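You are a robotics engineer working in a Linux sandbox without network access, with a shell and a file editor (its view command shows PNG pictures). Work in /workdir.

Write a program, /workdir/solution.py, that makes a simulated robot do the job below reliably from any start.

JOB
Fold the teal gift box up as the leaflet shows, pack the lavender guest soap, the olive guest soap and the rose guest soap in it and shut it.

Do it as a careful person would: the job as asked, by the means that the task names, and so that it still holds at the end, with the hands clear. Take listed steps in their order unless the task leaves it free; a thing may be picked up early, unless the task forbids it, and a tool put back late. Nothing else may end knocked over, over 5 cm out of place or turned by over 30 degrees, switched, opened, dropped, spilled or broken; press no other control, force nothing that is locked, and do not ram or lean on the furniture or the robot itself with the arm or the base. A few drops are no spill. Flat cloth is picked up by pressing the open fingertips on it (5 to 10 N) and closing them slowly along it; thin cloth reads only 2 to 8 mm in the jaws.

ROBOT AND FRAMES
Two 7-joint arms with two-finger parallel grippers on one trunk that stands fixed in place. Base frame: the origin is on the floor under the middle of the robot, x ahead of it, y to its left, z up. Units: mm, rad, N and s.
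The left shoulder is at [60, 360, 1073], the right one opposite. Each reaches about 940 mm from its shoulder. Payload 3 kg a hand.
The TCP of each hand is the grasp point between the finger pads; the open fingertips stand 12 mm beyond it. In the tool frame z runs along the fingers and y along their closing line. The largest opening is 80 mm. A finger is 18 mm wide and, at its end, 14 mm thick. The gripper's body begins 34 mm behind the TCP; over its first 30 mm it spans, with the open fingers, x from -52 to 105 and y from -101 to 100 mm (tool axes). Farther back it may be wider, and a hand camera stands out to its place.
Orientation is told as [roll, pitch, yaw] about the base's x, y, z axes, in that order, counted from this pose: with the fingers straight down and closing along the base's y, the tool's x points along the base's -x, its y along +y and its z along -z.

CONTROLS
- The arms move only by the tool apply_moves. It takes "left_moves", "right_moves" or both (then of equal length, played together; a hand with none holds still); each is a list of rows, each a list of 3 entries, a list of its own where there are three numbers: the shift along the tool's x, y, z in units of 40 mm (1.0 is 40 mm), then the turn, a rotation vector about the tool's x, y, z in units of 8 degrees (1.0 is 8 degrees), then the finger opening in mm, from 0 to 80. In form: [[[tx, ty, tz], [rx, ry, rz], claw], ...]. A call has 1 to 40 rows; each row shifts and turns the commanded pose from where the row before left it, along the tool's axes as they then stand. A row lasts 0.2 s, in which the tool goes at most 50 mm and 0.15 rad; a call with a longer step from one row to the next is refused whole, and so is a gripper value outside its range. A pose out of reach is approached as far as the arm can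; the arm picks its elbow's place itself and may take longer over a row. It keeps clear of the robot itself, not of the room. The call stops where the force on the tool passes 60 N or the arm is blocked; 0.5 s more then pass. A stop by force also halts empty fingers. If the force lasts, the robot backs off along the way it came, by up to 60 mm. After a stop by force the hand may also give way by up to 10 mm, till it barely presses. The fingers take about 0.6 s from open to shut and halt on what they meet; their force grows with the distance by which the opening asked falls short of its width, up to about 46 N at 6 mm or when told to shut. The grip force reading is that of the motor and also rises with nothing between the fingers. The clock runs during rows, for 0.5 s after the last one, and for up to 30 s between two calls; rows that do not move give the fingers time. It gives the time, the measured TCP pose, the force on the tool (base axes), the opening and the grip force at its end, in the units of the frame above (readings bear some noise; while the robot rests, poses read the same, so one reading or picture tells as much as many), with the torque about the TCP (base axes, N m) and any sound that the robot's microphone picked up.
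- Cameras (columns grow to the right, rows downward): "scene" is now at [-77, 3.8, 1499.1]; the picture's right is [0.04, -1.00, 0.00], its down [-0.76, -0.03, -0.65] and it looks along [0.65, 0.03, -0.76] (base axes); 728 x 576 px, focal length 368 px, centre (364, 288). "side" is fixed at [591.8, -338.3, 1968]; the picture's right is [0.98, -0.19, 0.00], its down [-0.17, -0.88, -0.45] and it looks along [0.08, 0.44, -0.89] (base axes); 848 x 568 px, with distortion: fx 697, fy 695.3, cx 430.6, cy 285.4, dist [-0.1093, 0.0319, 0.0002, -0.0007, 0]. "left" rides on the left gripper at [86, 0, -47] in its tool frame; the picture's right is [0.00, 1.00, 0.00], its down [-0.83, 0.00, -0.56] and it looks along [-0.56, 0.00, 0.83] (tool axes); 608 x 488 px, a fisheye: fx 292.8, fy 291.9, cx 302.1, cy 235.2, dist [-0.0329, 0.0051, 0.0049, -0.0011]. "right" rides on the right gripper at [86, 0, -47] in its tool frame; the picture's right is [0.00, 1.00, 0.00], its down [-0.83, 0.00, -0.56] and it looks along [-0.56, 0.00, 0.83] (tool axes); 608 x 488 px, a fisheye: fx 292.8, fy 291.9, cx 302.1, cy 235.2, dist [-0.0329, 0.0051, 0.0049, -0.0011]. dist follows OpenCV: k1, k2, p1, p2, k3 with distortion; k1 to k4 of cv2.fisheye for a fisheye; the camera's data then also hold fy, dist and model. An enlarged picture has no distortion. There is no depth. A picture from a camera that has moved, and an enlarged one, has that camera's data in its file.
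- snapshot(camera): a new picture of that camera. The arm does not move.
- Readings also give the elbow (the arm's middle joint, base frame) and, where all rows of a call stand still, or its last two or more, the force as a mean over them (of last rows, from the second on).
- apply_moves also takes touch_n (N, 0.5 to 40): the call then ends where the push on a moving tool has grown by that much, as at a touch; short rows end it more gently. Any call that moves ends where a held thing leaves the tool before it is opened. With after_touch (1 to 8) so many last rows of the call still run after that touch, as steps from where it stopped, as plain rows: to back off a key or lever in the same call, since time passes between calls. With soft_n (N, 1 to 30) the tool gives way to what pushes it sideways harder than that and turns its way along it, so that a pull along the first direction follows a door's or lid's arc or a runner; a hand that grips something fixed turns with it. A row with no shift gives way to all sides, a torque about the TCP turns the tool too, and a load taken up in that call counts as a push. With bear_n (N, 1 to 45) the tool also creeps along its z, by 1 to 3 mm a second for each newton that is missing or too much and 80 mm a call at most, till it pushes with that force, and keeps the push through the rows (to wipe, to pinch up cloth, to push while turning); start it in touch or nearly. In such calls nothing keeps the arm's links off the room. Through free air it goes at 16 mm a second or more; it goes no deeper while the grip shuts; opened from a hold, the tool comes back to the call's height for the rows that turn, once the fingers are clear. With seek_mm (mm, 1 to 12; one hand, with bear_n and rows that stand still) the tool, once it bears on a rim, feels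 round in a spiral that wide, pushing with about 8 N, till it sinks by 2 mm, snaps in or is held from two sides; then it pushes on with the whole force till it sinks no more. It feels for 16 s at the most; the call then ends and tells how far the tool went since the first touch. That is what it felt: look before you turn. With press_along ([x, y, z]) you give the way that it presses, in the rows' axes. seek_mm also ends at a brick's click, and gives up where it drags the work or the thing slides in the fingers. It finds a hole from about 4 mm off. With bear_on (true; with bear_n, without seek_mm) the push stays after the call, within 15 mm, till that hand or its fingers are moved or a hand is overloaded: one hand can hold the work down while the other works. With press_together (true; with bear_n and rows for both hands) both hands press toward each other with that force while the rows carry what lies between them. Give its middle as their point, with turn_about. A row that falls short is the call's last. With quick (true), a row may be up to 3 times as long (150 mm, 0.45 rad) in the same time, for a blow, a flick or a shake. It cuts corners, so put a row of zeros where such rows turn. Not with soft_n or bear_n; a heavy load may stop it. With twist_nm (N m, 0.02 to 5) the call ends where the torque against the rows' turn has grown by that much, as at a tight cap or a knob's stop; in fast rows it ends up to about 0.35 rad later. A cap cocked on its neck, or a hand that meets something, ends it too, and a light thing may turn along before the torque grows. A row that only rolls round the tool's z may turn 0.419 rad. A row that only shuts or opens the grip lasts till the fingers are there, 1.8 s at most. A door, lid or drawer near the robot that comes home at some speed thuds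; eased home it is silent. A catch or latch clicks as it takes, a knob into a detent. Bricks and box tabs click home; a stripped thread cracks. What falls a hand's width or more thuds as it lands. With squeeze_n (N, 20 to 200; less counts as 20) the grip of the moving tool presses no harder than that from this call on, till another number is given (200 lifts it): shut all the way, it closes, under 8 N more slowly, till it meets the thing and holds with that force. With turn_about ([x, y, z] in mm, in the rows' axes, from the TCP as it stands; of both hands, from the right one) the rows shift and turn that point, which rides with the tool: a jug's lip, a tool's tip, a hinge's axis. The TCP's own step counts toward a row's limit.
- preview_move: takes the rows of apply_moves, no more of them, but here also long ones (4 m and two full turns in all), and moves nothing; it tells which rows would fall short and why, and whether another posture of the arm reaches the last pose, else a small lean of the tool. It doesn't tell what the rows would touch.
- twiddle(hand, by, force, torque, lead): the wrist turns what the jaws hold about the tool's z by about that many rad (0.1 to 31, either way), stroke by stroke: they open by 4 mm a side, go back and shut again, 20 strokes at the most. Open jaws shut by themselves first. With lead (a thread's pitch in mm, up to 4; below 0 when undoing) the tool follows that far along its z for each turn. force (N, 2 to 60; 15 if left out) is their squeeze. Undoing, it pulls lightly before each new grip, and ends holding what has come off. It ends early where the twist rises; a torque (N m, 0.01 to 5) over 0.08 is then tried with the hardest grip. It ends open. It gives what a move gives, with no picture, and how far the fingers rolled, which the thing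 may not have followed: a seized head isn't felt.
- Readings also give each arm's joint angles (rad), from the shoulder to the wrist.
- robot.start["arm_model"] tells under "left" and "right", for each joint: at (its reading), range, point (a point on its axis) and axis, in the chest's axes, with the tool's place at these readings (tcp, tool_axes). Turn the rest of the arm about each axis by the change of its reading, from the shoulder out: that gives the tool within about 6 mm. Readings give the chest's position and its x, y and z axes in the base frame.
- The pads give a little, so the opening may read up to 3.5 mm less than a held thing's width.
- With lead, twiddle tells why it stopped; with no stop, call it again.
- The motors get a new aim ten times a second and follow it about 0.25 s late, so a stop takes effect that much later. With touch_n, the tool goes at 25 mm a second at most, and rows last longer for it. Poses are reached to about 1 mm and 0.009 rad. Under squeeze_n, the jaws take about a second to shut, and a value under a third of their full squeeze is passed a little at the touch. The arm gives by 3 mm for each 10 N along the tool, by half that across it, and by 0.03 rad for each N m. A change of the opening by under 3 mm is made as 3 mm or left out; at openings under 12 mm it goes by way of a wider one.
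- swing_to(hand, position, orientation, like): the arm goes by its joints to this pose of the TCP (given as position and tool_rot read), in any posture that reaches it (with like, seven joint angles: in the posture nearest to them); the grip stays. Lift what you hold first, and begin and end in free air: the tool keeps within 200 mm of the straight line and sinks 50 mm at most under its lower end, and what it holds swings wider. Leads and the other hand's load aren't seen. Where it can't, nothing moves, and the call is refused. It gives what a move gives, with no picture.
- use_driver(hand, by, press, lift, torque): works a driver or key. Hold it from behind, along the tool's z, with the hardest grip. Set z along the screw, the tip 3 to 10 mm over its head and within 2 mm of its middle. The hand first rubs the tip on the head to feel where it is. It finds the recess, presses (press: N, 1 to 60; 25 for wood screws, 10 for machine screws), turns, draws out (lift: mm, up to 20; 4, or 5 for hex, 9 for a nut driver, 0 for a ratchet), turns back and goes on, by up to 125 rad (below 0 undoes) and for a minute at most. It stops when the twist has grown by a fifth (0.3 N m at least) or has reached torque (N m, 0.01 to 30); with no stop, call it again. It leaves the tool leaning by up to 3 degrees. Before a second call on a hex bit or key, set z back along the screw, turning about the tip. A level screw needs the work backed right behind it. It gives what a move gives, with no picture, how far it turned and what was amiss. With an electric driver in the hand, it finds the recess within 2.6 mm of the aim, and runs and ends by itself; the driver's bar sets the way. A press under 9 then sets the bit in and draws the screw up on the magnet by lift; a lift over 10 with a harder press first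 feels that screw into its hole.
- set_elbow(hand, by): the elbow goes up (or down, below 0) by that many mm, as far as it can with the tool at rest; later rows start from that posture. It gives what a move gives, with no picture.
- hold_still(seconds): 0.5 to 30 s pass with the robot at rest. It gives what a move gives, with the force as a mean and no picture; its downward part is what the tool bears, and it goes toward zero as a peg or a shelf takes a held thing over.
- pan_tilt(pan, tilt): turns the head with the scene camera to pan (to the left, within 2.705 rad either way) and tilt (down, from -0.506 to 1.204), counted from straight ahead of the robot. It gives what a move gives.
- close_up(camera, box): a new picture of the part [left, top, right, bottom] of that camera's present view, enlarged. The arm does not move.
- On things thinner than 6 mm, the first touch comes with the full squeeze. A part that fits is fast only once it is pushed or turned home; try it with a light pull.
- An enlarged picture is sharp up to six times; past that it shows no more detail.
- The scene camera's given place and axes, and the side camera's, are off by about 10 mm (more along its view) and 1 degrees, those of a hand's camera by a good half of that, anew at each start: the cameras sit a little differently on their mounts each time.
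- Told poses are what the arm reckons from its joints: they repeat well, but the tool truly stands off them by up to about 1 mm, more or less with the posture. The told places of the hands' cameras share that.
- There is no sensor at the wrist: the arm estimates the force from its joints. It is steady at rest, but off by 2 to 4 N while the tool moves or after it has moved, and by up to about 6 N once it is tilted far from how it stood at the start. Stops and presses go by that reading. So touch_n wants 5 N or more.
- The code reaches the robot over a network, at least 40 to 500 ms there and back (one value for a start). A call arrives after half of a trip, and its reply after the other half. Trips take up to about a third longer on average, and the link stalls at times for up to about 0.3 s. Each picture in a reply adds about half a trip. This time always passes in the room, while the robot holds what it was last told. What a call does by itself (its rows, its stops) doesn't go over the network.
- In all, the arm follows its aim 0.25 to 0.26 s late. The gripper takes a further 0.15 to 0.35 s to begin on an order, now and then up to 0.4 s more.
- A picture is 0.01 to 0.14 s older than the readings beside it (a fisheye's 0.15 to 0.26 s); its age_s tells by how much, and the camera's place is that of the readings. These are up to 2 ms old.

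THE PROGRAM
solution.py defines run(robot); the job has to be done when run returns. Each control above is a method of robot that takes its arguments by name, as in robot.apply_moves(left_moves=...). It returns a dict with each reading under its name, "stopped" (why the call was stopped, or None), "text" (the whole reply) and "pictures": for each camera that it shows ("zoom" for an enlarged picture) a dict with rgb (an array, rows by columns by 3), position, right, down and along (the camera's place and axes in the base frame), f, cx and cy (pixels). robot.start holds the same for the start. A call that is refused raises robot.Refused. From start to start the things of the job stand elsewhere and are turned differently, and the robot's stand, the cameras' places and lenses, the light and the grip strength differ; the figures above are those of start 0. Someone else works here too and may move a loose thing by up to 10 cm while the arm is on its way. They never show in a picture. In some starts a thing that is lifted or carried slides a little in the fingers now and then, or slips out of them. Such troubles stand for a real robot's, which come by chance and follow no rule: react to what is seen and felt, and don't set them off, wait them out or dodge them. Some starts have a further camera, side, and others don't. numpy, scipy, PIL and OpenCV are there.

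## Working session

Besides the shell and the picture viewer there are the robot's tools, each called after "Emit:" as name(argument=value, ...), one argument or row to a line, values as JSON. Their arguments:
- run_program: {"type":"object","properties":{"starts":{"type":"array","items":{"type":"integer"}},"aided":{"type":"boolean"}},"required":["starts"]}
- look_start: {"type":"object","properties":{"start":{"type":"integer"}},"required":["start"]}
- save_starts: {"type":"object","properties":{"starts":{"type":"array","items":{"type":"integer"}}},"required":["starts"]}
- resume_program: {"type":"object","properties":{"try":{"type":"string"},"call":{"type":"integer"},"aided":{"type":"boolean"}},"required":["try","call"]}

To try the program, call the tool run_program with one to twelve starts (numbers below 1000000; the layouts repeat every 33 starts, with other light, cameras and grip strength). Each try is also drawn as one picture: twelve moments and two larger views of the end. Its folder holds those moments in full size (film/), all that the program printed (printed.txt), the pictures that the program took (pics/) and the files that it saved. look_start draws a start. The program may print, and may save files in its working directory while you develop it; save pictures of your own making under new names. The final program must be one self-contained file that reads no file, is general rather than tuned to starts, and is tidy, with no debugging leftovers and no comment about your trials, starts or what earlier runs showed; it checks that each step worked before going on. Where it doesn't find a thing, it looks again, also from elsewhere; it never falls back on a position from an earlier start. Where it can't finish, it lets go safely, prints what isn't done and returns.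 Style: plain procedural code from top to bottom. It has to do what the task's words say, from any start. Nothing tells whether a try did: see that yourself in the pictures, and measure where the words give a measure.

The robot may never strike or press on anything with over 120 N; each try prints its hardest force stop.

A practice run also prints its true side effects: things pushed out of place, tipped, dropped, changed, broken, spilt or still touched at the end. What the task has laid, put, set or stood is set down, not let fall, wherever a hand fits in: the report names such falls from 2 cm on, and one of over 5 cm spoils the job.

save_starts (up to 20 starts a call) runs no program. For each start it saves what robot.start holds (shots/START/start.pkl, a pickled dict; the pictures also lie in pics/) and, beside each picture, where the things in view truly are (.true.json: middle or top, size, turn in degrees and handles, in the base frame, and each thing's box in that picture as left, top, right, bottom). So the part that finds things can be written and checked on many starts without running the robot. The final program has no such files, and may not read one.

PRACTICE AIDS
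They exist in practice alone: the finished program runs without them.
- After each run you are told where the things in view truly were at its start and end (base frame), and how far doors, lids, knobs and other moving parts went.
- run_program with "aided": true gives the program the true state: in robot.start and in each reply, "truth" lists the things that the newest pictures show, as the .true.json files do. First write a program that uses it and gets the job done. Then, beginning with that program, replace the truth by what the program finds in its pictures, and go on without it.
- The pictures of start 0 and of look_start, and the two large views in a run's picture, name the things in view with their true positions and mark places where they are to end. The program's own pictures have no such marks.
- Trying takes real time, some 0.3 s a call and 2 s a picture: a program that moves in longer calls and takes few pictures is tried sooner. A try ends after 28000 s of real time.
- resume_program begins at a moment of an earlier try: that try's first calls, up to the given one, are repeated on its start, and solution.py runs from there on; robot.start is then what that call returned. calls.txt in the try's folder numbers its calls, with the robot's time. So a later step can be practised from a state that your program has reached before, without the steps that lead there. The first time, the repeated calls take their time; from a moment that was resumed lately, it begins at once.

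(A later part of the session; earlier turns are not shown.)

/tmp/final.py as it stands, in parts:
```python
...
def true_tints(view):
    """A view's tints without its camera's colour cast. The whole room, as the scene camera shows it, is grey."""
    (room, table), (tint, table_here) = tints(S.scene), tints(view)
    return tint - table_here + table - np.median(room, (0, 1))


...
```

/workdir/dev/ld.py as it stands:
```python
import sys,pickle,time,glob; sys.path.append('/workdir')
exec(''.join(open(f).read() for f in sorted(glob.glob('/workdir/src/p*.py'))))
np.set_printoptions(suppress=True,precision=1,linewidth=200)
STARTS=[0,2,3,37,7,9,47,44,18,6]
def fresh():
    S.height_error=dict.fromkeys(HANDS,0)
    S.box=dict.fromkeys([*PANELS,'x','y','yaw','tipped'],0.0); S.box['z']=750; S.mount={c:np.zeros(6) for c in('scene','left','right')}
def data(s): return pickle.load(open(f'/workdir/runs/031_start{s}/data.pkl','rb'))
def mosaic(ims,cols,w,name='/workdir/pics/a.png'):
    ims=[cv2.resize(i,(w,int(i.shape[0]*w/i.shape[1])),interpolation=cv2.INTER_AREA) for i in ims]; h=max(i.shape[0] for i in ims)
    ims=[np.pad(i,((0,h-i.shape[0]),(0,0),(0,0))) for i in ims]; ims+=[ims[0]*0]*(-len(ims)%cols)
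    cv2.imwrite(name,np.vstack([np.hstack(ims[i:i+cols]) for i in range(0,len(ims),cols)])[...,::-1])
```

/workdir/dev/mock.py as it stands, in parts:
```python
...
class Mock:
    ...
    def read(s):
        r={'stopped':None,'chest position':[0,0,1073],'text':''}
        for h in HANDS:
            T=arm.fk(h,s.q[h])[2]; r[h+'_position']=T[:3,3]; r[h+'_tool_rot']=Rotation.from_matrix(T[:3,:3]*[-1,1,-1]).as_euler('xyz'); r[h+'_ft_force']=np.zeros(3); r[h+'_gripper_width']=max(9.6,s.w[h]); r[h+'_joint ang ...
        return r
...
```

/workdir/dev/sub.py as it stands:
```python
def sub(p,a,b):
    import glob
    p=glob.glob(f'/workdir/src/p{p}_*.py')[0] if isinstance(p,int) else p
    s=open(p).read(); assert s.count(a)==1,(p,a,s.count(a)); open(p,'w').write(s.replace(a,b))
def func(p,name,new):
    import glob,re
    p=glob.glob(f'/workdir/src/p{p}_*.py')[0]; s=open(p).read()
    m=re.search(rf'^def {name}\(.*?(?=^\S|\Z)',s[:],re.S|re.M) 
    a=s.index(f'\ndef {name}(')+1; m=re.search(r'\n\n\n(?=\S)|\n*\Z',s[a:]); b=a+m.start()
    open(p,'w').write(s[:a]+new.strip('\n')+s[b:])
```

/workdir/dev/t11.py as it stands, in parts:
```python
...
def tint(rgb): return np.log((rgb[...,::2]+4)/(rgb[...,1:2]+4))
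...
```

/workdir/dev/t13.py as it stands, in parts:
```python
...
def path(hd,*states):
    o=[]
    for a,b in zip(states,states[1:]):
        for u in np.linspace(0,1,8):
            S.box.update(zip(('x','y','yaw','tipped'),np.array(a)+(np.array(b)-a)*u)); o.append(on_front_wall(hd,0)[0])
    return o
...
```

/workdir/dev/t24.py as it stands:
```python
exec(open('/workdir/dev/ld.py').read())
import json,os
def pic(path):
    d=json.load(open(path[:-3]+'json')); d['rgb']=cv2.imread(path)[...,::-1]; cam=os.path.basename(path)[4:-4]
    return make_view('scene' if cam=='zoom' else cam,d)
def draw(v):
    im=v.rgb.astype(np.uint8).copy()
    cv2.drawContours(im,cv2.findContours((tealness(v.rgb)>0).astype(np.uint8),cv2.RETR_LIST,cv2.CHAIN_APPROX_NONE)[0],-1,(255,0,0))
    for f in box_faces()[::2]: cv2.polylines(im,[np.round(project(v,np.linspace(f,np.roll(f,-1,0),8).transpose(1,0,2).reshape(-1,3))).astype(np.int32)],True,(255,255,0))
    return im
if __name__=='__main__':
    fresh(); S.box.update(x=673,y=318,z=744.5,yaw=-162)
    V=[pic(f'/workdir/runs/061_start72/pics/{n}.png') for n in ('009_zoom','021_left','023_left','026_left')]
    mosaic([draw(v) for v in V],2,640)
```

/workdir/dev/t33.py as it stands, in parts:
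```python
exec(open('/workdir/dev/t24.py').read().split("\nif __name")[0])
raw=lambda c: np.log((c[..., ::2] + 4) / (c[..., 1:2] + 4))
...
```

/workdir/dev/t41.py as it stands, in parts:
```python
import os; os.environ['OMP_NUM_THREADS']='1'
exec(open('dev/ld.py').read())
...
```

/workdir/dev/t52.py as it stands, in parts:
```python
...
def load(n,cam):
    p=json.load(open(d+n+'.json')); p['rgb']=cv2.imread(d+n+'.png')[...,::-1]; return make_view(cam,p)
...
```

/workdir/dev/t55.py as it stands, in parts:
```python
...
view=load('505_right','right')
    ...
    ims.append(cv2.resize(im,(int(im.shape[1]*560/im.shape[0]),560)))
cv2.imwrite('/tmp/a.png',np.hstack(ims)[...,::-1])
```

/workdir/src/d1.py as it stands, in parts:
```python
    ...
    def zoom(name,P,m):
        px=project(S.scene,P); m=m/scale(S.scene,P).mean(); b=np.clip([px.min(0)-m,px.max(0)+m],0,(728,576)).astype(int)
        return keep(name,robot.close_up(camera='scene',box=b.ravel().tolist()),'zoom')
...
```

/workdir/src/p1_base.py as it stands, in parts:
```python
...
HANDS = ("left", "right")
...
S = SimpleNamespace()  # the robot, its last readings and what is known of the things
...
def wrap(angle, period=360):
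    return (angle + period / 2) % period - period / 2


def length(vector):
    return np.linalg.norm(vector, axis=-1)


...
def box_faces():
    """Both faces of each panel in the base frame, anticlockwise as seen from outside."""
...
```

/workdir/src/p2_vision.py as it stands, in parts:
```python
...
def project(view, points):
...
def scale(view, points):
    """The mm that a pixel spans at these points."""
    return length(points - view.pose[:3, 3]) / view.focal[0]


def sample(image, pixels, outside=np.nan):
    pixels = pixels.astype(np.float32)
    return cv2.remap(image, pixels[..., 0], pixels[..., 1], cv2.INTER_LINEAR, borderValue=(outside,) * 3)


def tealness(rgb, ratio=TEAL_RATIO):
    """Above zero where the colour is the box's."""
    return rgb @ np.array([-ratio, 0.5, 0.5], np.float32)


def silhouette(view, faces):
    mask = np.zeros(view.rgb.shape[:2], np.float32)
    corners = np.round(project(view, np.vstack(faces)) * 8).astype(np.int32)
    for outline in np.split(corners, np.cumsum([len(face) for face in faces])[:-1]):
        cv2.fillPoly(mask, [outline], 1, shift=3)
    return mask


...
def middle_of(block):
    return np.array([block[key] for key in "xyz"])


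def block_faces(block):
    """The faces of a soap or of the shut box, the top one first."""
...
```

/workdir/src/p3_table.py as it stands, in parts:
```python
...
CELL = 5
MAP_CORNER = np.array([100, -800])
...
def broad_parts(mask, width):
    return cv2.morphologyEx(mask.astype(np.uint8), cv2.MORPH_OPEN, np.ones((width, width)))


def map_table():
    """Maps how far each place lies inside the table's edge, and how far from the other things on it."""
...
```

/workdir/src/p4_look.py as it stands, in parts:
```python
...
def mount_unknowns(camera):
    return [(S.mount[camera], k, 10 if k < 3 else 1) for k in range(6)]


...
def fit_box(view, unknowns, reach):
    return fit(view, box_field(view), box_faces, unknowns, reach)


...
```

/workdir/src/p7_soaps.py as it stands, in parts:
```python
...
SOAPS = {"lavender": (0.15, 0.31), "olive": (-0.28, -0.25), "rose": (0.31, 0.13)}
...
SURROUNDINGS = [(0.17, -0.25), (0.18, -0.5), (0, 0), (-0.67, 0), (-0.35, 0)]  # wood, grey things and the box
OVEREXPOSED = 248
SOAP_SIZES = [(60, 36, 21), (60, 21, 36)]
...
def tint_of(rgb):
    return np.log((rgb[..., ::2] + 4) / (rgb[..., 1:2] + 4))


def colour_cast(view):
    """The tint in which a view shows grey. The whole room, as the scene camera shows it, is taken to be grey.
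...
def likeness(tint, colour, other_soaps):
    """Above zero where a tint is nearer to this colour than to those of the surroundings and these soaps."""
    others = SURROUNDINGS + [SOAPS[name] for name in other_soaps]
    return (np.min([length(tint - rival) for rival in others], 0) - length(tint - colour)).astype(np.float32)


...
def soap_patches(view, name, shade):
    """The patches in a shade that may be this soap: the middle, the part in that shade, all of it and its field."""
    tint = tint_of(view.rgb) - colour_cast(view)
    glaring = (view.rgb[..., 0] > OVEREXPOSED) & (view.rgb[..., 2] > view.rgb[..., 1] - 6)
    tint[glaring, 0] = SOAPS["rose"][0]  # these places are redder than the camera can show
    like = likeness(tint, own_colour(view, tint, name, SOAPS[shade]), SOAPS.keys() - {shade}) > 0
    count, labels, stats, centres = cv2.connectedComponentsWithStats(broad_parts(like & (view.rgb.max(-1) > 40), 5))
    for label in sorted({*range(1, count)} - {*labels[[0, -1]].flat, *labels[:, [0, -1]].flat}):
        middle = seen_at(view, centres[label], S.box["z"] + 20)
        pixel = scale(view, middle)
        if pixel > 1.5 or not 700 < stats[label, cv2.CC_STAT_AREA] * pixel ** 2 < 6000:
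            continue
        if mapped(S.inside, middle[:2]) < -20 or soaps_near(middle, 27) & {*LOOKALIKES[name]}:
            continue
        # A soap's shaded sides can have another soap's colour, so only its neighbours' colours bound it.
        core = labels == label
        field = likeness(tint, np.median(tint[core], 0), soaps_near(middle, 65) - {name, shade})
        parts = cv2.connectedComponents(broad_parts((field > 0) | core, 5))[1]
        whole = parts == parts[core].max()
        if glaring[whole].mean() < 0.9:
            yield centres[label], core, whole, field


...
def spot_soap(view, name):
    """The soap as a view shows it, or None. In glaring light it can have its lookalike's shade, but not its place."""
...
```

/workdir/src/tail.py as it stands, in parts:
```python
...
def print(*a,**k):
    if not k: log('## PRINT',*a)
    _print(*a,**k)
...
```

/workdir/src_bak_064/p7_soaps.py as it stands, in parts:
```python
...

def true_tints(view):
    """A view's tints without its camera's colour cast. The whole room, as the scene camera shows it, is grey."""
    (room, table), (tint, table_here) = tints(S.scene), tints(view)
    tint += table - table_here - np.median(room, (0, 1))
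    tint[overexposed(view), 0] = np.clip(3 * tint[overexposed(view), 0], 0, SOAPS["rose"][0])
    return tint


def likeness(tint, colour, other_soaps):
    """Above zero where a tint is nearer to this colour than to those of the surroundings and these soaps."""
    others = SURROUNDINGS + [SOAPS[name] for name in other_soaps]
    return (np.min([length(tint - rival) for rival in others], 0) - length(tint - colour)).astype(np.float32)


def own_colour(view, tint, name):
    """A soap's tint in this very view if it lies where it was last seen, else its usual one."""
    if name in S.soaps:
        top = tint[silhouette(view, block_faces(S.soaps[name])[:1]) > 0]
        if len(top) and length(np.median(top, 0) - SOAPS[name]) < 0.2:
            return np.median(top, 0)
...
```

```bash
cd /workdir && for s in 1072 1073 1076; do ls runs/115_start$s/pics/*.png | xargs -n1 basename | grep -E 'right|left|scene' | tr '\n' ' '; echo; done; ls runs/115_start1073; cat src/p3_table.py | head -60; sed -n 1,40p src/p8_run.py; cat > dev/t56.py <<'E'
exec(open('/workdir/dev/t24.py').read().split("\nif __name")[0])
ims=[]
for s in (1072,1073,1076):
    fs=[f for f in sorted(glob.glob(f'runs/115_start{s}/pics/*.png')) if ('right' in f or 'left' in f) and int(os.path.basename(f)[:3])>300][:4]
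    for f in fs:
        im=cv2.imread(f)[...,::-1][60:400,110:500].copy(); cv2.putText(im,f'{s} {os.path.basename(f)}',(5,20),0,.6,(0,0,255),2); ims.append(im)
mosaic(ims,4,390,'/tmp/a.png')
E
python dev/t56.py
```

```text
000_left.png 000_right.png 000_scene.png 008_scene.png 021_left.png 023_left.png 027_left.png 174_left.png 182_right.png 504_right.png 523_right.png 541_right.png 568_right.png 595_right.png 
000_left.png 000_right.png 000_scene.png 008_scene.png 021_left.png 024_left.png 027_left.png 062_right.png 064_right.png 168_left.png 175_right.png 518_right.png 520_right.png 529_right.png 562_right.png 564_right.png 566_right.png 568_right.png 597_right.png 599_right.png 601_right.png 629_right.png 632_right.png 634_right.png 662_right.png 664_right.png 666_right.png 695_right.png 697_right.png 699_right.png 
000_left.png 000_right.png 000_scene.png 008_scene.png 021_left.png 023_left.png 026_left.png 105_left.png 113_right.png 451_right.png 470_left.png 496_right.png 523_right.png 
calls.txt
film
film.png
pics
printed.txt
solution.py
# ---------------------------------------------------------------- room on the table

CELL = 5
MAP_CORNER = np.array([100, -800])
MAP_SIZE = (220, 360)
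BOARD_BORDER = 50  # the soaps' board, which looks much like the table, reaches this far beyond them
FRICTION_RADIUS = 150
REACH_PER_DEGREE = 3.2  # what the fingertips gain in reach when the wrist leans back
# Points on the blank's edge to push at, with the heading into the card.
PUSH_POINTS = [(144.4, -35, 180), (144.4, 35, 180), (142.5, -80, 180), (142.5, 78, 180), (132, 183, 180),
               (0, -162.2, 90), (53, -165, 90), (0, 262.7, 270), (58, 262.7, 270)]

# What each stage needs: the box's yaw against the arms' line of approach, and points of the box's plan
# that have to be free, to lie on the table, and to be within reach of each wrist.
BLANK = [(91, -165), (140, -112), (144, -40), (144, 35), (140, 110), (132, 200), (75, 263), (0, 263), (0, -165),
         (50, -80), (50, 0), (50, 90), (50, 180)]
ON_THE_WAY = {"room": BLANK, "support": [(60, 46), (35, -5), (35, 100)]}
FOR_WALLS = {"yaw": -90, "room": BLANK + [(180, -90), (180, 0), (180, 90), (70, -200)],
             "support": [(50, -38), (96, 0), (96, 220)],
             "left": [(-50, 98), (-165, 90), (-150, -63)], "right": [(65, 0), (150, 90), (150, -63), (60, -185)]}
TRAY = [(98, -63), (98, -20), (98, 25), (98, 70), (98, 115), (129, 155), (132, 200), (75, 263), (25, 263),
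        (0, 150), (0, 30), (0, -63), (50, -63)]
FOR_WINGS = {"yaw": 90, "tipped": 1, "room": TRAY + [(170, 182), (60, 300)], "support": [(96, -30), (85, 215)],
             "left": [(0, 70), (150, 182), (40, 143)], "right": [(-108, 195), (-150, 182), (-60, 290)]}
FOR_LID = {"yaw": 0, "tipped": 0, "room": TRAY + [(40, -110), (0, 300)], "support": [(70, -62), (70, 200)],
           "left": [(45, 0), (-45, 0), (0, 330)], "right": [(45, 0), (-45, 0), (0, -200)]}


def distance_from(mask, pitch=CELL):
    return cv2.distanceTransform((~mask).astype(np.uint8), cv2.DIST_L2, 5) * pitch


def broad_parts(mask, width):
    return cv2.morphologyEx(mask.astype(np.uint8), cv2.MORPH_OPEN, np.ones((width, width)))


def map_table():
    """Maps how far each place lies inside the table's edge, and how far from the other things on it."""
    cells = MAP_CORNER + CELL * np.indices(MAP_SIZE).T
    pixels = project(S.scene, np.insert(cells.astype(float), 2, S.box["z"], -1))
    from_box = distance_from(sample(silhouette(S.scene, box_faces()), pixels, 0) > 0.5)
    colour = np.log(cv2.blur(sample(S.scene.rgb, pixels, 0), (3, 3)) + 1)
    colour -= np.median(colour[(from_box > 15) & (from_box < 60)], 0)
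    shade = colour.mean(-1)
    bare = (length(colour - shade[..., None]) < 0.12) & (shade > -0.35) | (from_box < 15)
    labels = cv2.connectedComponents(broad_parts(bare, 13), connectivity=4)[1]
    top = ((labels == np.median(labels[from_box == 0])) & (from_box > 50)).astype(np.uint8)
    top = cv2.fillConvexPoly(top, cv2.convexHull(cv2.findNonZero(top)), 1) > 0
    S.inside = distance_from(~top) - distance_from(top)
    S.room = distance_from(broad_parts((S.inside > 20) & ~bare, 6) > 0)


def mapped(table_map, points):
    cells = np.clip((points - MAP_CORNER) / CELL + 0.5, 0, np.array(MAP_SIZE) - 1).astype(int)
    return table_map[cells[..., 1], cells[..., 0]]


def box_place():
    return np.array([S.box["x"], S.box["y"], S.box["yaw"]])



# ---------------------------------------------------------------- the job

MOST_RETRIES = 5


def let_go():
    """Opens the hands where they are and draws them back."""
    for hand in sorted(HANDS, key=lambda hand: length(S.read[hand + "_ft_force"])):
        S.aim[hand] = tool(hand)
        width = S.read[hand + "_gripper_width"]
        if width > S.opening[hand] + 30:
            move(hand, shifted(hand, -where(hand)[2] * UP), step=4, touch_n=8)
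        if width > S.opening[hand] + 2:
            grip(hand, min(80, width + 20))
        if where(hand)[2] < 170:
            move(hand, (tool(hand) @ frame((0, 0, -45)), S.opening[hand]), step=10)
            grip(hand, 80)
            rise(hand, 120)


def attempt(step, *arguments):
    """Does a step, and where that fails lets go, looks at the box again and starts the step anew."""
    for S.retries in range(MOST_RETRIES + 1):
        try:
            if S.retries and step is not survey:
                look()
            return step(*arguments)
        except (Stuck, S.robot.Refused) as trouble:
            print(f"{step.__name__}: {trouble}")
            let_go()
            if S.retries == MOST_RETRIES:
                raise


def run(robot):
    S.robot, S.read, S.arm_model = robot, robot.start, robot.start["arm_model"]
    S.clicks, S.unchecked, S.edge_error, S.failed_pushes = 0, {}, {}, []
    S.soaps, S.settled, S.blocked_grasps = {}, set(), []
```

View /tmp/a.png

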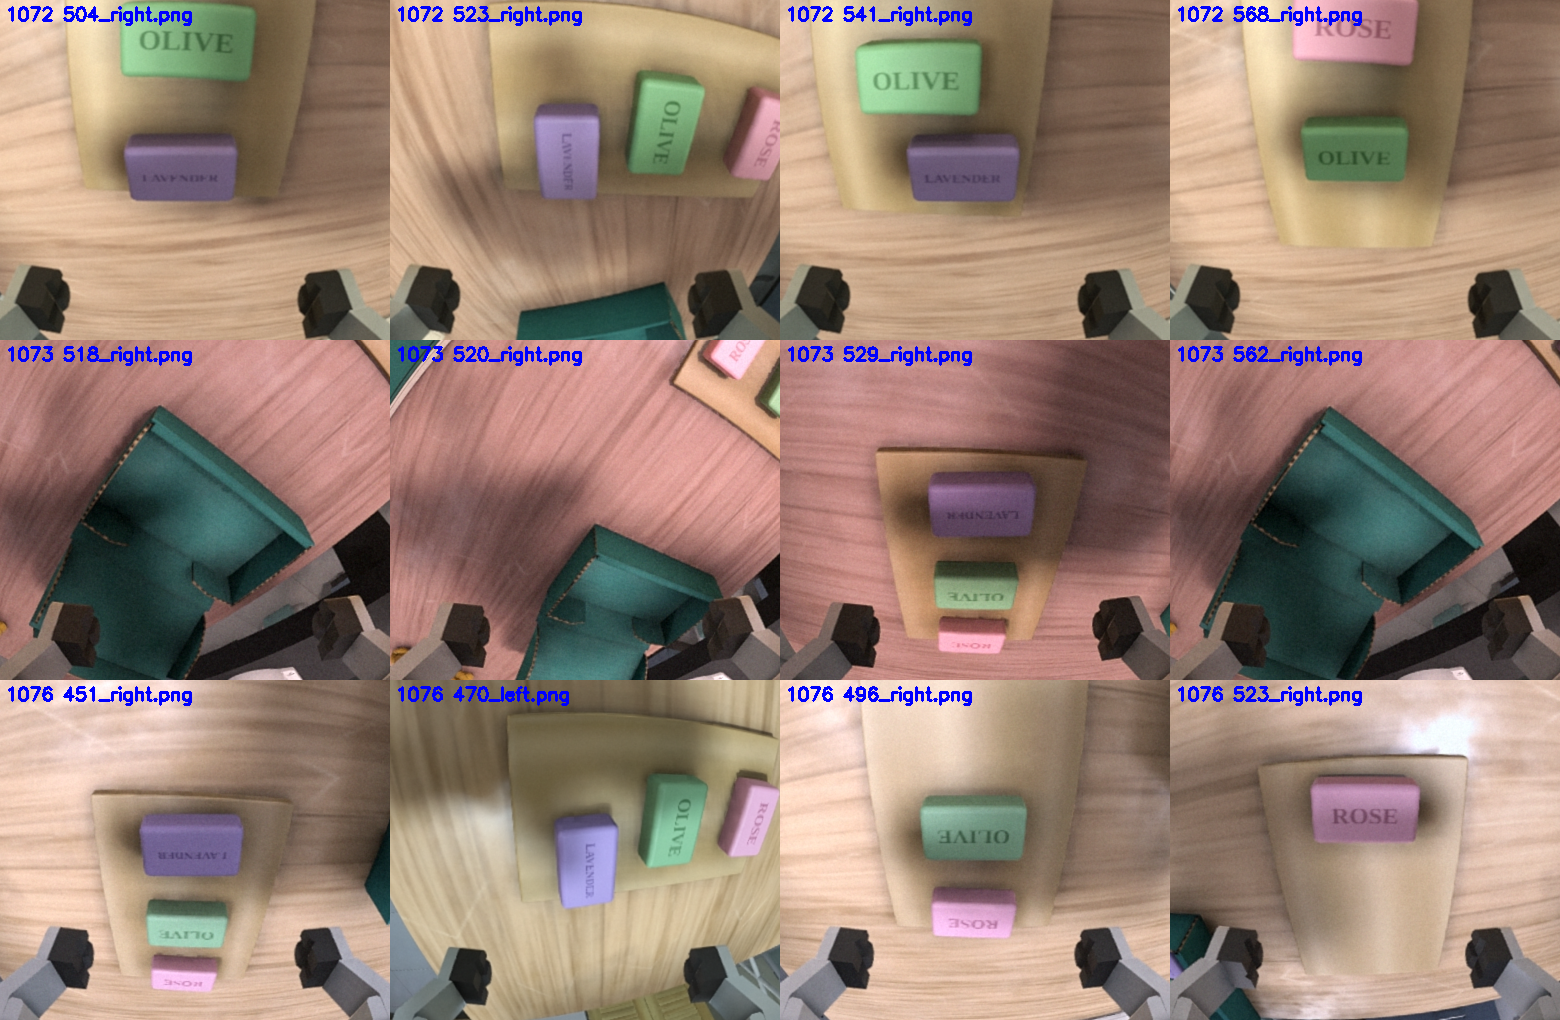

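```bash
cd /workdir && cat > dev/t57.py <<'E'
exec(open('/workdir/dev/t24.py').read().split("\nif __name")[0])
np.set_printoptions(precision=2)
d='runs/115_start1073/pics/'
def setup():
    fresh(); S.scene=pic(d+'008_scene.png'); S.box.update(x=552,y=159,z=734.5,yaw=18)
    Z=[f for f in sorted(glob.glob(d+'*zoom.png'))]
    v=pic(Z[1]); fit_box(v,mount_unknowns('scene')[3:],45); print(fit_box(v,mount_unknowns('scene'),10),S.mount['scene']); map_table()
    S.soaps={}
    return Z
if __name__=='__main__':
    Z=setup(); print([os.path.basename(z)[:3] for z in Z])
    T={n:dict(x=x,y=y,z=755,yaw=w,size=SOAP_SIZES[0]) for n,(x,y,w) in zip(SOAPS,[(504,-148,-73),(574,-131,-76),(644,-114,-79)])}
    ims=[]
    for f in Z[2:16]+[d+n+'.png' for n in('064_right','529_right','568_right','601_right')]:
        v=pic(f); p=project(v,np.array([middle_of(t) for t in T.values()]))
        if not((p>20).all() and (p+20<v.rgb.shape[1::-1]).all()): continue
        cast=colour_cast(v); tint=tint_of(v.rgb)-cast; o=[]
        im=v.rgb.astype(np.uint8).copy()
        for n,c in zip(SOAPS,[(0,0,255),(0,255,0),(255,255,0)]):
            r=spot_soap(v,n); m=silhouette(v,block_faces(T[n])[:1])>0
            o.append((n[0],np.median(tint[m],0),int(np.median(v.rgb[m].max(-1))),r and (middle_of(r).round(),r['size'][1])))
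            m=(likeness(tint,SOAPS[n],SOAPS.keys()-{n})>0)&(v.rgb.max(-1)>40)
            cv2.drawContours(im,cv2.findContours(broad_parts(m,5),cv2.RETR_LIST,cv2.CHAIN_APPROX_NONE)[0],-1,c)
        print(os.path.basename(f),cast,*o,sep='\n   '); ims.append(im)
    mosaic(ims[:2]+ims[-4:],3,560,'/tmp/a.png')
E
python dev/t57.py 2>&1 | sed 's/array//g; s/, dtype=float32//g'
```

```text
0.9969418960244648 [ 6.66 -9.29  0.17 -0.55 -0.7  -0.16]
['009', '031', '032', '033', '034', '035', '036', '037', '038', '039', '040', '041', '042', '043', '045', '046', '047', '048', '049', '050', '051', '052', '053', '054', '055', '056', '082', '097', '110', '124', '137', '150', '163', '171', '201', '229', '264', '299', '346', '365', '387', '399', '426', '452', '478', '497', '498', '499', '500', '501', '502', '503', '504', '505', '506', '507', '508', '509', '510', '511', '512', '513', '514', '525', '540', '541', '542', '543', '544', '545', '546', '547', '548', '549', '550', '551', '552', '553', '554', '555', '556', '557', '558', '575', '576', '577', '578', '579', '580', '581', '582', '583', '584', '585', '586', '587', '588', '589', '590', '591', '592', '593', '607', '608', '609', '610', '611', '612', '613', '614', '615', '616', '617', '618', '619', '620', '621', '622', '623', '624', '625', '640', '641', '642', '643', '644', '645', '646', '647', '648', '649', '650', '651', '652', '653', '654', '655', '656', '657', '658', '672', '673', '674', '675', '676', '677', '678', '679', '680', '681', '682', '683', '684', '685', '686', '687', '688', '689', '690']
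035_zoom.png
   [ 0.02 -0.17]
   ('l', ([0.14, 0.32]), 199, (([ 507., -148.,  755.]), 36))
   ('o', ([-0.28, -0.24]), 206, (([ 577., -130.,  755.]), 36))
   ('r', ([0.24, 0.13]), 248, (([ 507., -148.,  755.]), 36))
039_zoom.png
   [ 0.02 -0.16]
   ('l', ([0.14, 0.32]), 199, (([ 507., -148.,  755.]), 36))
   ('o', ([-0.28, -0.24]), 206, (([ 577., -130.,  755.]), 36))
   ('r', ([0.24, 0.13]), 248, (([ 507., -148.,  755.]), 36))
043_zoom.png
   [ 0.02 -0.17]
   ('l', ([0.14, 0.32]), 199, (([ 507., -148.,  755.]), 36))
   ('o', ([-0.28, -0.24]), 206, (([ 577., -130.,  755.]), 36))
   ('r', ([0.24, 0.13]), 248, (([ 507., -148.,  755.]), 36))
045_zoom.png
   [ 0.02 -0.17]
   ('l', ([0.14, 0.32]), 199, (([ 507., -148.,  755.]), 36))
   ('o', ([-0.28, -0.24]), 206, (([ 577., -130.,  755.]), 36))
   ('r', ([0.24, 0.13]), 248, (([ 507., -148.,  755.]), 36))
064_right.png
   [ 0.06 -0.09]
   ('l', ([0.2 , 0.37]), 233, (([ 504., -155.,  753.]), 36))
   ('o', ([-0.19, -0.13]), 212, (([ 567., -139.,  746.]), 21))
   ('r', ([0.15, 0.18]), 253, (([ 644., -119.,  755.]), 36))
529_right.png
   [ 0.07 -0.09]
   ('l', ([0.23, 0.39]), 94, (([ 500., -143.,  754.]), 36))
   ('o', ([-0.22, -0.17]), 167, (([ 573., -124.,  752.]), 36))
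   ('r', ([0.28, 0.19]), 251, (([ 500., -143.,  754.]), 36))
```

View /tmp/a.png

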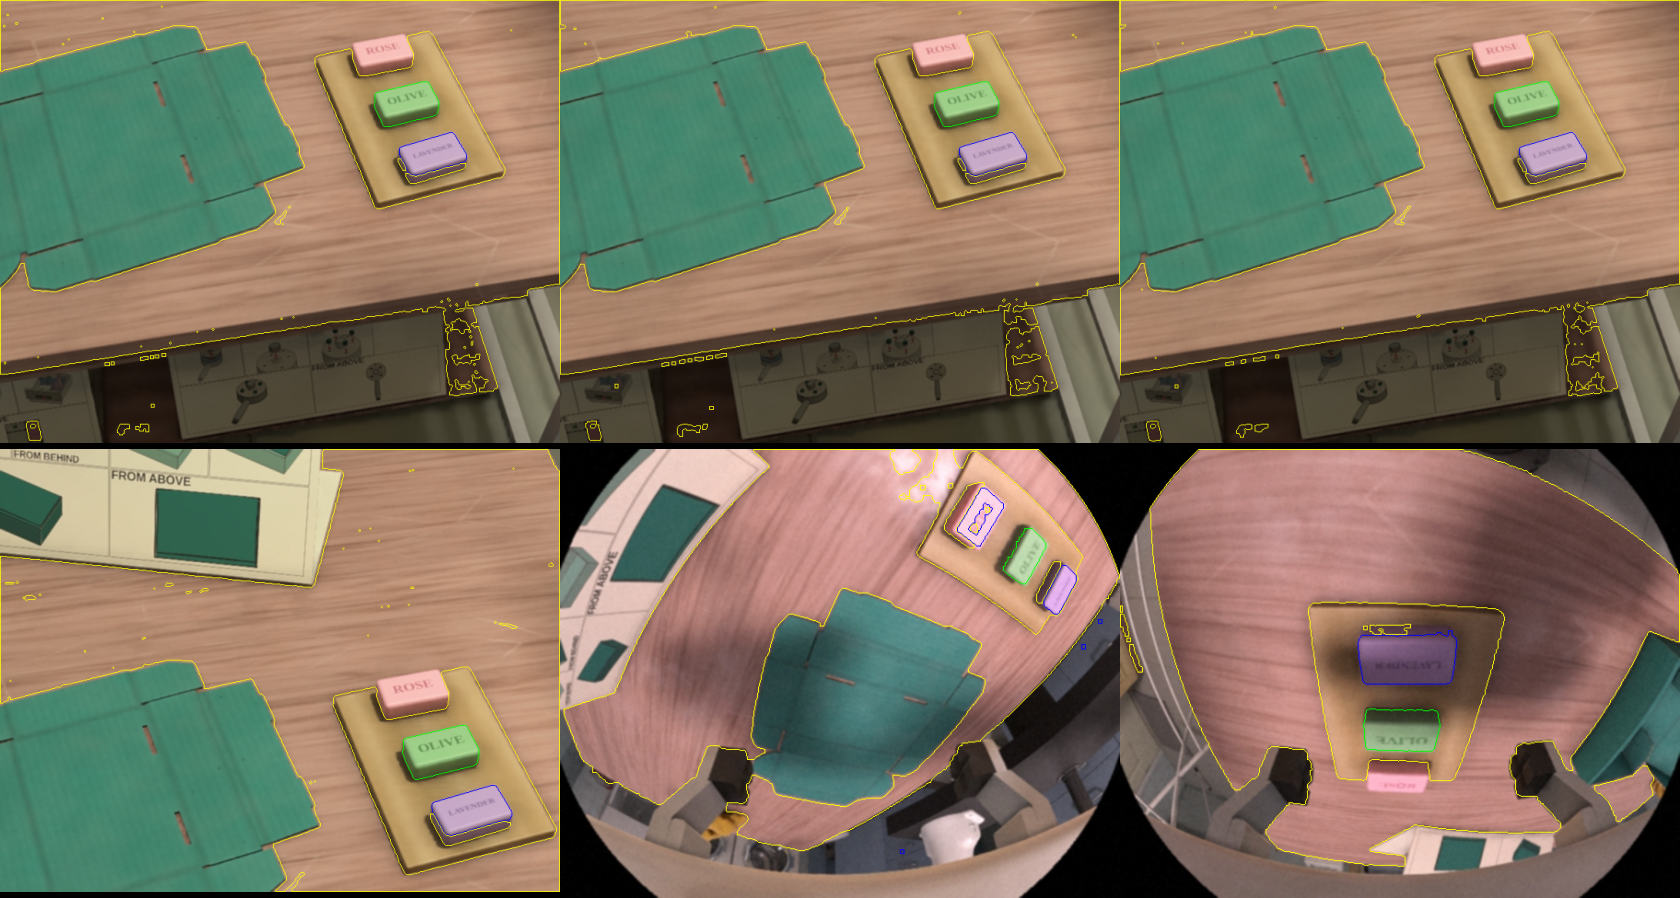

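```bash
cd /workdir && ls shots | wc -l && cat > dev/t58.py <<'E'
# data set: for each whole run, the state after the survey and its close-ups, with the layout's true soap places
exec(open('/workdir/dev/t24.py').read().split("\nif __name")[0])
import collections
np.set_printoptions(precision=2)
L=collections.defaultdict(dict)
for f in glob.glob('/workdir/shots/*/pics/*.true.json'):
    t=json.load(open(f))
    for t in (t if isinstance(t,list) else t['things']): L[int(f.split('/')[3])%33].setdefault(t['name'],t)
if __name__=='__main__':
    print(len(L),L[0]['teal gift box'],L[0]['rose guest soap'],L[0].get('soap drying board'))
    R=[]
    for f in glob.glob('/workdir/shots/*/pics/*scene.png')+glob.glob('/workdir/runs/1*/pics/000_scene.png'):
        s=int(f.split('/')[3].split('start')[-1]); T=L[s%33]
        if 'teal gift box' not in T or s in [r[0] for r in R]: continue
        fresh(); S.scene=pic(f) if '000_' in f else None
        b=T['teal gift box']; S.box.update(x=b['centre'][0],y=b['centre'][1],z=b['centre'][2]-1,yaw=b['yaw'])
        m=silhouette(S.scene,box_faces()); ring=(cv2.dilate(m,np.ones((61,61)))>0)&~(cv2.dilate(m,np.ones((25,25)))>0)
        ring[int(project(S.scene,np.array(b['centre'],float))[1]):]=0
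        t=np.median(tint_of(S.scene.rgb[ring]),0)-np.median(tint_of(S.scene.rgb),(0,1))
        R.append((s,t,*[float(likeness(t,SOAPS[n],[])) for n in SOAPS]))
    print(len(R))
    for k,n in enumerate(SOAPS): print(n,[(r[0],r[1],round(r[2+k],2)) for r in sorted(R,key=lambda r:-r[2+k])[:24 if n=='rose' else 10]])
E
python dev/t58.py 2>&1 | sed 's/array//g; s/, dtype=float32//g'
```

```text
148
33 {'name': 'teal gift box', 'centre': [627.0, 319.0, 744.0], 'size': [193.0, 123.0, 3.0], 'yaw': -25.0, 'tilt': 0, 'foot_top_z': [743.0, 746.0], 'box': [326, 249, 429, 310]} {'name': 'rose guest soap', 'centre': [702.0, -10.0, 763.0], 'size': [60.0, 36.0, 21.0], 'yaw': 74.0, 'tilt': 0, 'foot_top_z': [753.0, 774.0], 'box': [481, 391, 509, 428]} {'name': 'soap drying board', 'centre': [772.0, -26.0, 748.0], 'size': [130.0, 200.0, 10.0], 'yaw': 77.0, 'tilt': 0, 'foot_top_z': [743.0, 753.0], 'box': [434, 364, 554, 451]}
206
lavender [(1073, ([ 0.23, -0.04]), -0.14), (402, ([ 0.18, -0.07]), -0.19), (1059, ([ 0.17, -0.06]), -0.19), (1063, ([ 0.22, -0.07]), -0.2), (54, ([ 0.17, -0.09]), -0.24), (1054, ([ 0.17, -0.09]), -0.24), (1052, ([ 0.1 , -0.07]), -0.26), (47, ([ 0.18, -0.1 ]), -0.26), (48, ([ 0.22, -0.11]), -0.27), (332, ([ 0.18, -0.11]), -0.27)]
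olive [(406, ([ 0.06, -0.25]), -0.22), (90, ([ 0.07, -0.12]), -0.23), (1074, ([ 0.08, -0.37]), -0.23), (4, ([ 0.07, -0.18]), -0.23), (12, ([ 0.07, -0.27]), -0.24), (347, ([ 0.07, -0.29]), -0.25), (1051, ([ 0.09, -0.14]), -0.25), (1048, ([ 0.09, -0.39]), -0.25), (1001, ([ 0.07, -0.29]), -0.25), (450, ([ 0.09, -0.39]), -0.25)]
rose [(1073, ([ 0.23, -0.04]), 0.03), (1063, ([ 0.22, -0.07]), -0.03), (402, ([ 0.18, -0.07]), -0.05), (1059, ([ 0.17, -0.06]), -0.06), (375, ([ 0.25, -0.11]), -0.09), (1049, ([ 0.26, -0.12]), -0.09), (54, ([ 0.17, -0.09]), -0.09), (48, ([ 0.22, -0.11]), -0.1), (396, ([ 0.23, -0.11]), -0.1), (433, ([ 0.28, -0.13]), -0.1), (1054, ([ 0.17, -0.09]), -0.11), (1069, ([ 0.2 , -0.11]), -0.11), (363, ([ 0.31, -0.15]), -0.11), (89, ([ 0.2 , -0.11]), -0.12), (47, ([ 0.18, -0.1 ]), -0.12), (354, ([ 0.27, -0.14]), -0.12), (443, ([ 0.27, -0.14]), -0.12), (332, ([ 0.18, -0.11]), -0.13), (366, ([ 0.26, -0.14]), -0.13), (334, ([ 0.18, -0.11]), -0.13), (404, ([ 0.18, -0.12]), -0.15), (378, ([ 0.14, -0.11]), -0.15), (408, ([ 0.23, -0.14]), -0.15), (11, ([ 0.12, -0.11]), -0.16)]
```

```bash
cd /workdir && nproc && free -g | head -2 && cat > /tmp/e.py <<'E'
exec(open('dev/sub.py').read())
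func(7,'colour_cast','''def true_tints(view):
    """The tints of a view without its colour cast, and the tints that a soap's surroundings can have in it.

    The whole room, as the scene camera shows it, is taken to be grey. The table tells how another camera differs
    from that one. Half of what it tells is put down to its gloss.
    """
    bare = MAP_CORNER + CELL * np.argwhere((S.inside > 30) & (S.room > 60))[::5, ::-1]
    bare = np.insert(bare.astype(float), 2, S.box["z"], -1)
    table = np.vstack([sample(each.rgb, project(each, bare)[None], 0) for each in (view, S.scene)])
    clear = ((table.min(-1) > 30) & (table.max(-1) < OVEREXPOSED) & (tealness(table) < 0)).all(0)
    if view.camera in HANDS:  # the hand hides the lower part of its camera's picture
        clear &= project(view, bare)[:, 1] < 0.62 * len(view.rgb)
    cast = np.median(tint_of(S.scene.rgb), (0, 1))
    if not clear.any():
        return tint_of(view.rgb) - cast, SURROUNDINGS
    here, in_scene = tint_of(table[:, clear])
    cast += np.median(here - in_scene, 0) / 2
    return tint_of(view.rgb) - cast, SURROUNDINGS + [np.median(here, 0) - cast]
''')
func(7,'likeness','''def likeness(tint, colour, surroundings, other_soaps):
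    """Above zero where a tint is nearer to this colour than to those of the surroundings and these soaps."""
    others = surroundings + [SOAPS[name] for name in other_soaps]
    return (np.min([length(tint - rival) for rival in others], 0) - length(tint - colour)).astype(np.float32)
''')
sub(7,'tint = tint_of(view.rgb) - colour_cast(view)','tint, surroundings = true_tints(view)')
sub(7,'SOAPS[shade]), SOAPS.keys()','SOAPS[shade]), surroundings, SOAPS.keys()')
sub(7,'np.median(tint[core], 0), soaps_near','np.median(tint[core], 0), surroundings, soaps_near')
E
python /tmp/e.py
cat > dev/t59.py <<'E'
# python dev/t59.py SRC_DIR OUT : soap finding on the pictures of whole runs
import sys,os; os.environ['OMP_NUM_THREADS']='1'
exec(open('/workdir/dev/t58.py').read().split("\nif __name")[0])
exec(''.join(open(f).read() for f in sorted(glob.glob(f'/workdir/{sys.argv[1]}/p*.py'))))
cv2.setNumThreads(1)
num=lambda f:int(os.path.basename(f).split('_')[0])
def prepare(d):
    s=int(d.split('start')[1]); T=L[s%33]; P=sorted(glob.glob(d+'/pics/*.png'),key=num)
    sc=[f for f in P if f.endswith('scene.png') and num(f)>0][0]; fresh(); S.scene=pic(sc)
    truth={n:dict(zip('xyz',T[n+' guest soap']['centre']),yaw=T[n+' guest soap']['yaw'],size=SOAP_SIZES[0]) for n in SOAPS}
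    if not os.path.exists(d+'/prep.pkl'):
        b=T['teal gift box']; S.box.update(x=b['centre'][0],y=b['centre'][1],z=b['centre'][2]-1.5,yaw=b['yaw'])
        Z=[f for f in P if 'zoom' in f]; v=pic(Z[0]); fit_box(v,mount_unknowns('scene')[3:],45); share=fit_box(v,mount_unknowns('scene'),10); map_table()
        views=[]
        for f in [z for z in Z[2:] if num(z)<70]:
            v=pic(f); p=project(v,np.vstack([np.vstack(block_faces(t)) for t in truth.values()]))
            if (p>8).all() and (p+8<v.rgb.shape[1::-1]).all(): views+=[('tile',n,f) for n in SOAPS]; break
        done=set()
        for f in [f for f in P if ('right' in f or 'left' in f) and num(f)>350]:
            v=pic(f)
            for n,t in truth.items():
                if n not in done and length(project(v,middle_of(t))-(302,215))<45 and scale(v,middle_of(t))<0.65: views.append(('near',n,f)); done.add(n)
        pickle.dump((share,views,dict(box=S.box,mount=S.mount,inside=S.inside,room=S.room)),open(d+'/prep.pkl','wb'))
    share,views,st=pickle.load(open(d+'/prep.pkl','rb')); vars(S).update(st)
    return s,share,views,truth
def one(d):
    try: s,share,views,truth=prepare(d)
    except (KeyError,IndexError,cv2.error): return {}
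    out={}
    if share<0.7: return out
    for kind,n,f in views:
        v=pic(f)
        for known in ((0,1) if kind=='tile' else (1,)):
            S.soaps={m:dict(truth[m]) for m in (SOAPS if known else list(SOAPS)[:list(SOAPS).index(n)])}
            r=spot_soap(v,n)
            out[s,kind,n,known]=(f,r and np.r_[middle_of(r)-middle_of(truth[n]),wrap(r['yaw']-truth[n]['yaw'],180),r['size'][1]])
    return out
def folders():
    D={}
    for d in sorted(glob.glob('/workdir/runs/*_start*')):
        if int(d.split('/')[-1][:3])>=80 and os.path.exists(d+'/pics/009_zoom.png'): D[int(d.split('start')[1])]=d
    return D
if __name__=='__main__':
    import multiprocessing as mp
    D=folders(); ss=[int(a) for a in sys.argv[3:]] or list(D); R={}
    with mp.Pool(min(8,len(os.sched_getaffinity(0)))) as pool:
        for o in pool.imap_unordered(one,[D[s] for s in ss]): R.update(o)
    pickle.dump(R,open(sys.argv[2],'wb')); print(len({k[0] for k in R}),'starts')
    for kind,known in (('tile',0),('tile',1),('near',1)):
        E={k:e for k,(f,e) in R.items() if k[1]==kind and k[3]==known}
        A=np.array([[length(e[:2]),abs(e[2]),abs(e[3])] for e in E.values() if e is not None])
        print(kind,known,len(E),'median',np.median(A,0),'95',np.percentile(A,95,0))
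        for k,e in sorted(E.items()):
            if e is None or length(e[:3])>(8 if kind=='tile' else 18) or e[4]!=36: print('   ',k[0],k[2],e if e is None else e.round())
E
time python dev/t59.py src_bak_115 /tmp/old.pkl 1073 1063 1059 1049 1054 1069 1087; python dev/t59.py src /tmp/new.pkl 1073 1063 1059 1049 1054 1069 1087
```

```text
2
               total        used        free      shared  buff/cache   available
Mem:               3           0           3           0           0           3
7 starts
tile 0 21 median [1.49 0.   0.42] 95 [3.46 0.   0.74]
    1073 rose None
tile 1 21 median [1.49 0.   0.42] 95 [3.46 0.   0.85]
    1073 rose None
near 1 20 median [8.7  5.96 0.29] 95 [15.64 19.97  0.44]
    1059 lavender [16. -1. -9. -0. 36.]
    1073 rose None
    1087 lavender [  4.   8. -20.   0.  36.]
    1087 olive [  5.   7. -21.   0.  36.]
    1087 rose [  5.   7. -19.   0.  36.]
7 starts
tile 0 21 median [1.33 0.   0.42] 95 [3.77 0.   1.02]
tile 1 21 median [1.33 0.   0.43] 95 [3.77 0.   1.12]
near 1 20 median [8.58 5.45 0.29] 95 [15.68 19.89  0.71]
    1059 lavender [ 17.  -1. -10.  -0.  36.]
    1087 lavender [  4.   8. -20.   0.  36.]
    1087 olive [  5.   7. -21.   0.  36.]
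    1087 rose [  5.   7. -19.   0.  36.]
real	0m10.504s
user	0m17.454s
sys	0m0.689s
```

```bash
cd /workdir && (python dev/t59.py src_bak_115 /tmp/old.pkl > /tmp/old.txt; python dev/t59.py src /tmp/new.pkl > /tmp/new.txt); cat > dev/t60.py <<'E'
import pickle,numpy as np,sys
np.set_printoptions(suppress=True,precision=1)
A,B=(pickle.load(open(f,'rb')) for f in sys.argv[1:3])
for k in sorted(A):
    a,b=A[k][1],B[k][1]
    if a is None or b is None or np.linalg.norm(a[:3]-b[:3])>2.5 or a[4]!=36 or b[4]!=36 or (k[1]=='tile' and np.linalg.norm(b[:3])>8): print(k,a,b)
E
grep -v '^ ' /tmp/old.txt /tmp/new.txt; python dev/t60.py /tmp/old.pkl /tmp/new.pkl
```

```text
/tmp/old.txt:100 starts
/tmp/old.txt:tile 0 273 median [1.74 0.   0.45] 95 [4.9 0.  1.3]
/tmp/old.txt:tile 1 273 median [1.72 0.   0.45] 95 [4.9 0.  1.3]
/tmp/old.txt:near 1 296 median [6.19 5.22 0.33] 95 [12.78 14.44  0.9 ]
/tmp/new.txt:100 starts
/tmp/new.txt:tile 0 273 median [1.75 0.   0.48] 95 [4.9  0.   1.67]
/tmp/new.txt:tile 1 273 median [1.77 0.   0.47] 95 [4.93 0.   1.67]
/tmp/new.txt:near 1 296 median [6.23 5.15 0.34] 95 [13.   14.66  0.9 ]
(1006, 'near', 'olive', 1) [  6.9  -9.1 -12.    0.1  21. ] [  6.8  -9.  -11.8   0.2  21. ]
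(1006, 'tile', 'olive', 0) [-5.9  2.2  7.5  0.1 21. ] [-5.9  2.2  7.5  0.1 21. ]
(1006, 'tile', 'olive', 1) [-5.9  2.2  7.5  0.1 21. ] [-5.9  2.2  7.5  0.1 21. ]
(1020, 'tile', 'lavender', 0) [-2.4  1.3  7.5  1.  21. ] [-2.4  1.3  7.5  1.  21. ]
(1020, 'tile', 'lavender', 1) [-2.4  1.3  7.5  1.  21. ] [-2.4  1.3  7.5  1.  21. ]
(1048, 'near', 'olive', 1) [-1.1 -4.8  8.3 -0.4 36. ] [ 0.4 -9.2 15.4 -3.5 21. ]
(1053, 'tile', 'lavender', 0) [-2.2  1.5  7.5  0.5 21. ] [-2.2  1.5  7.5  0.5 21. ]
(1053, 'tile', 'lavender', 1) [-2.2  1.5  7.5  0.5 21. ] [-2.2  1.5  7.5  0.5 21. ]
(1072, 'tile', 'olive', 0) [-6.1  2.1  7.5 -0.1 21. ] [-6.1  2.1  7.5 -0.1 21. ]
(1072, 'tile', 'olive', 1) [-6.1  2.1  7.5 -0.1 21. ] [-6.1  2.1  7.5 -0.1 21. ]
(1073, 'near', 'rose', 1) None [-3.2  6.8 -1.5  0.8 36. ]
(1073, 'tile', 'rose', 0) None [ 2.2  1.5  0.  -0.2 36. ]
(1073, 'tile', 'rose', 1) None [ 2.   1.4  0.  -0.9 36. ]
(1074, 'tile', 'olive', 0) [ 0.8  1.2  0.  -0.6 36. ] [-5.8  1.6  7.5 -0.7 21. ]
(1074, 'tile', 'olive', 1) [ 0.8  1.2  0.  -0.6 36. ] [-5.8  1.6  7.5 -0.7 21. ]
```

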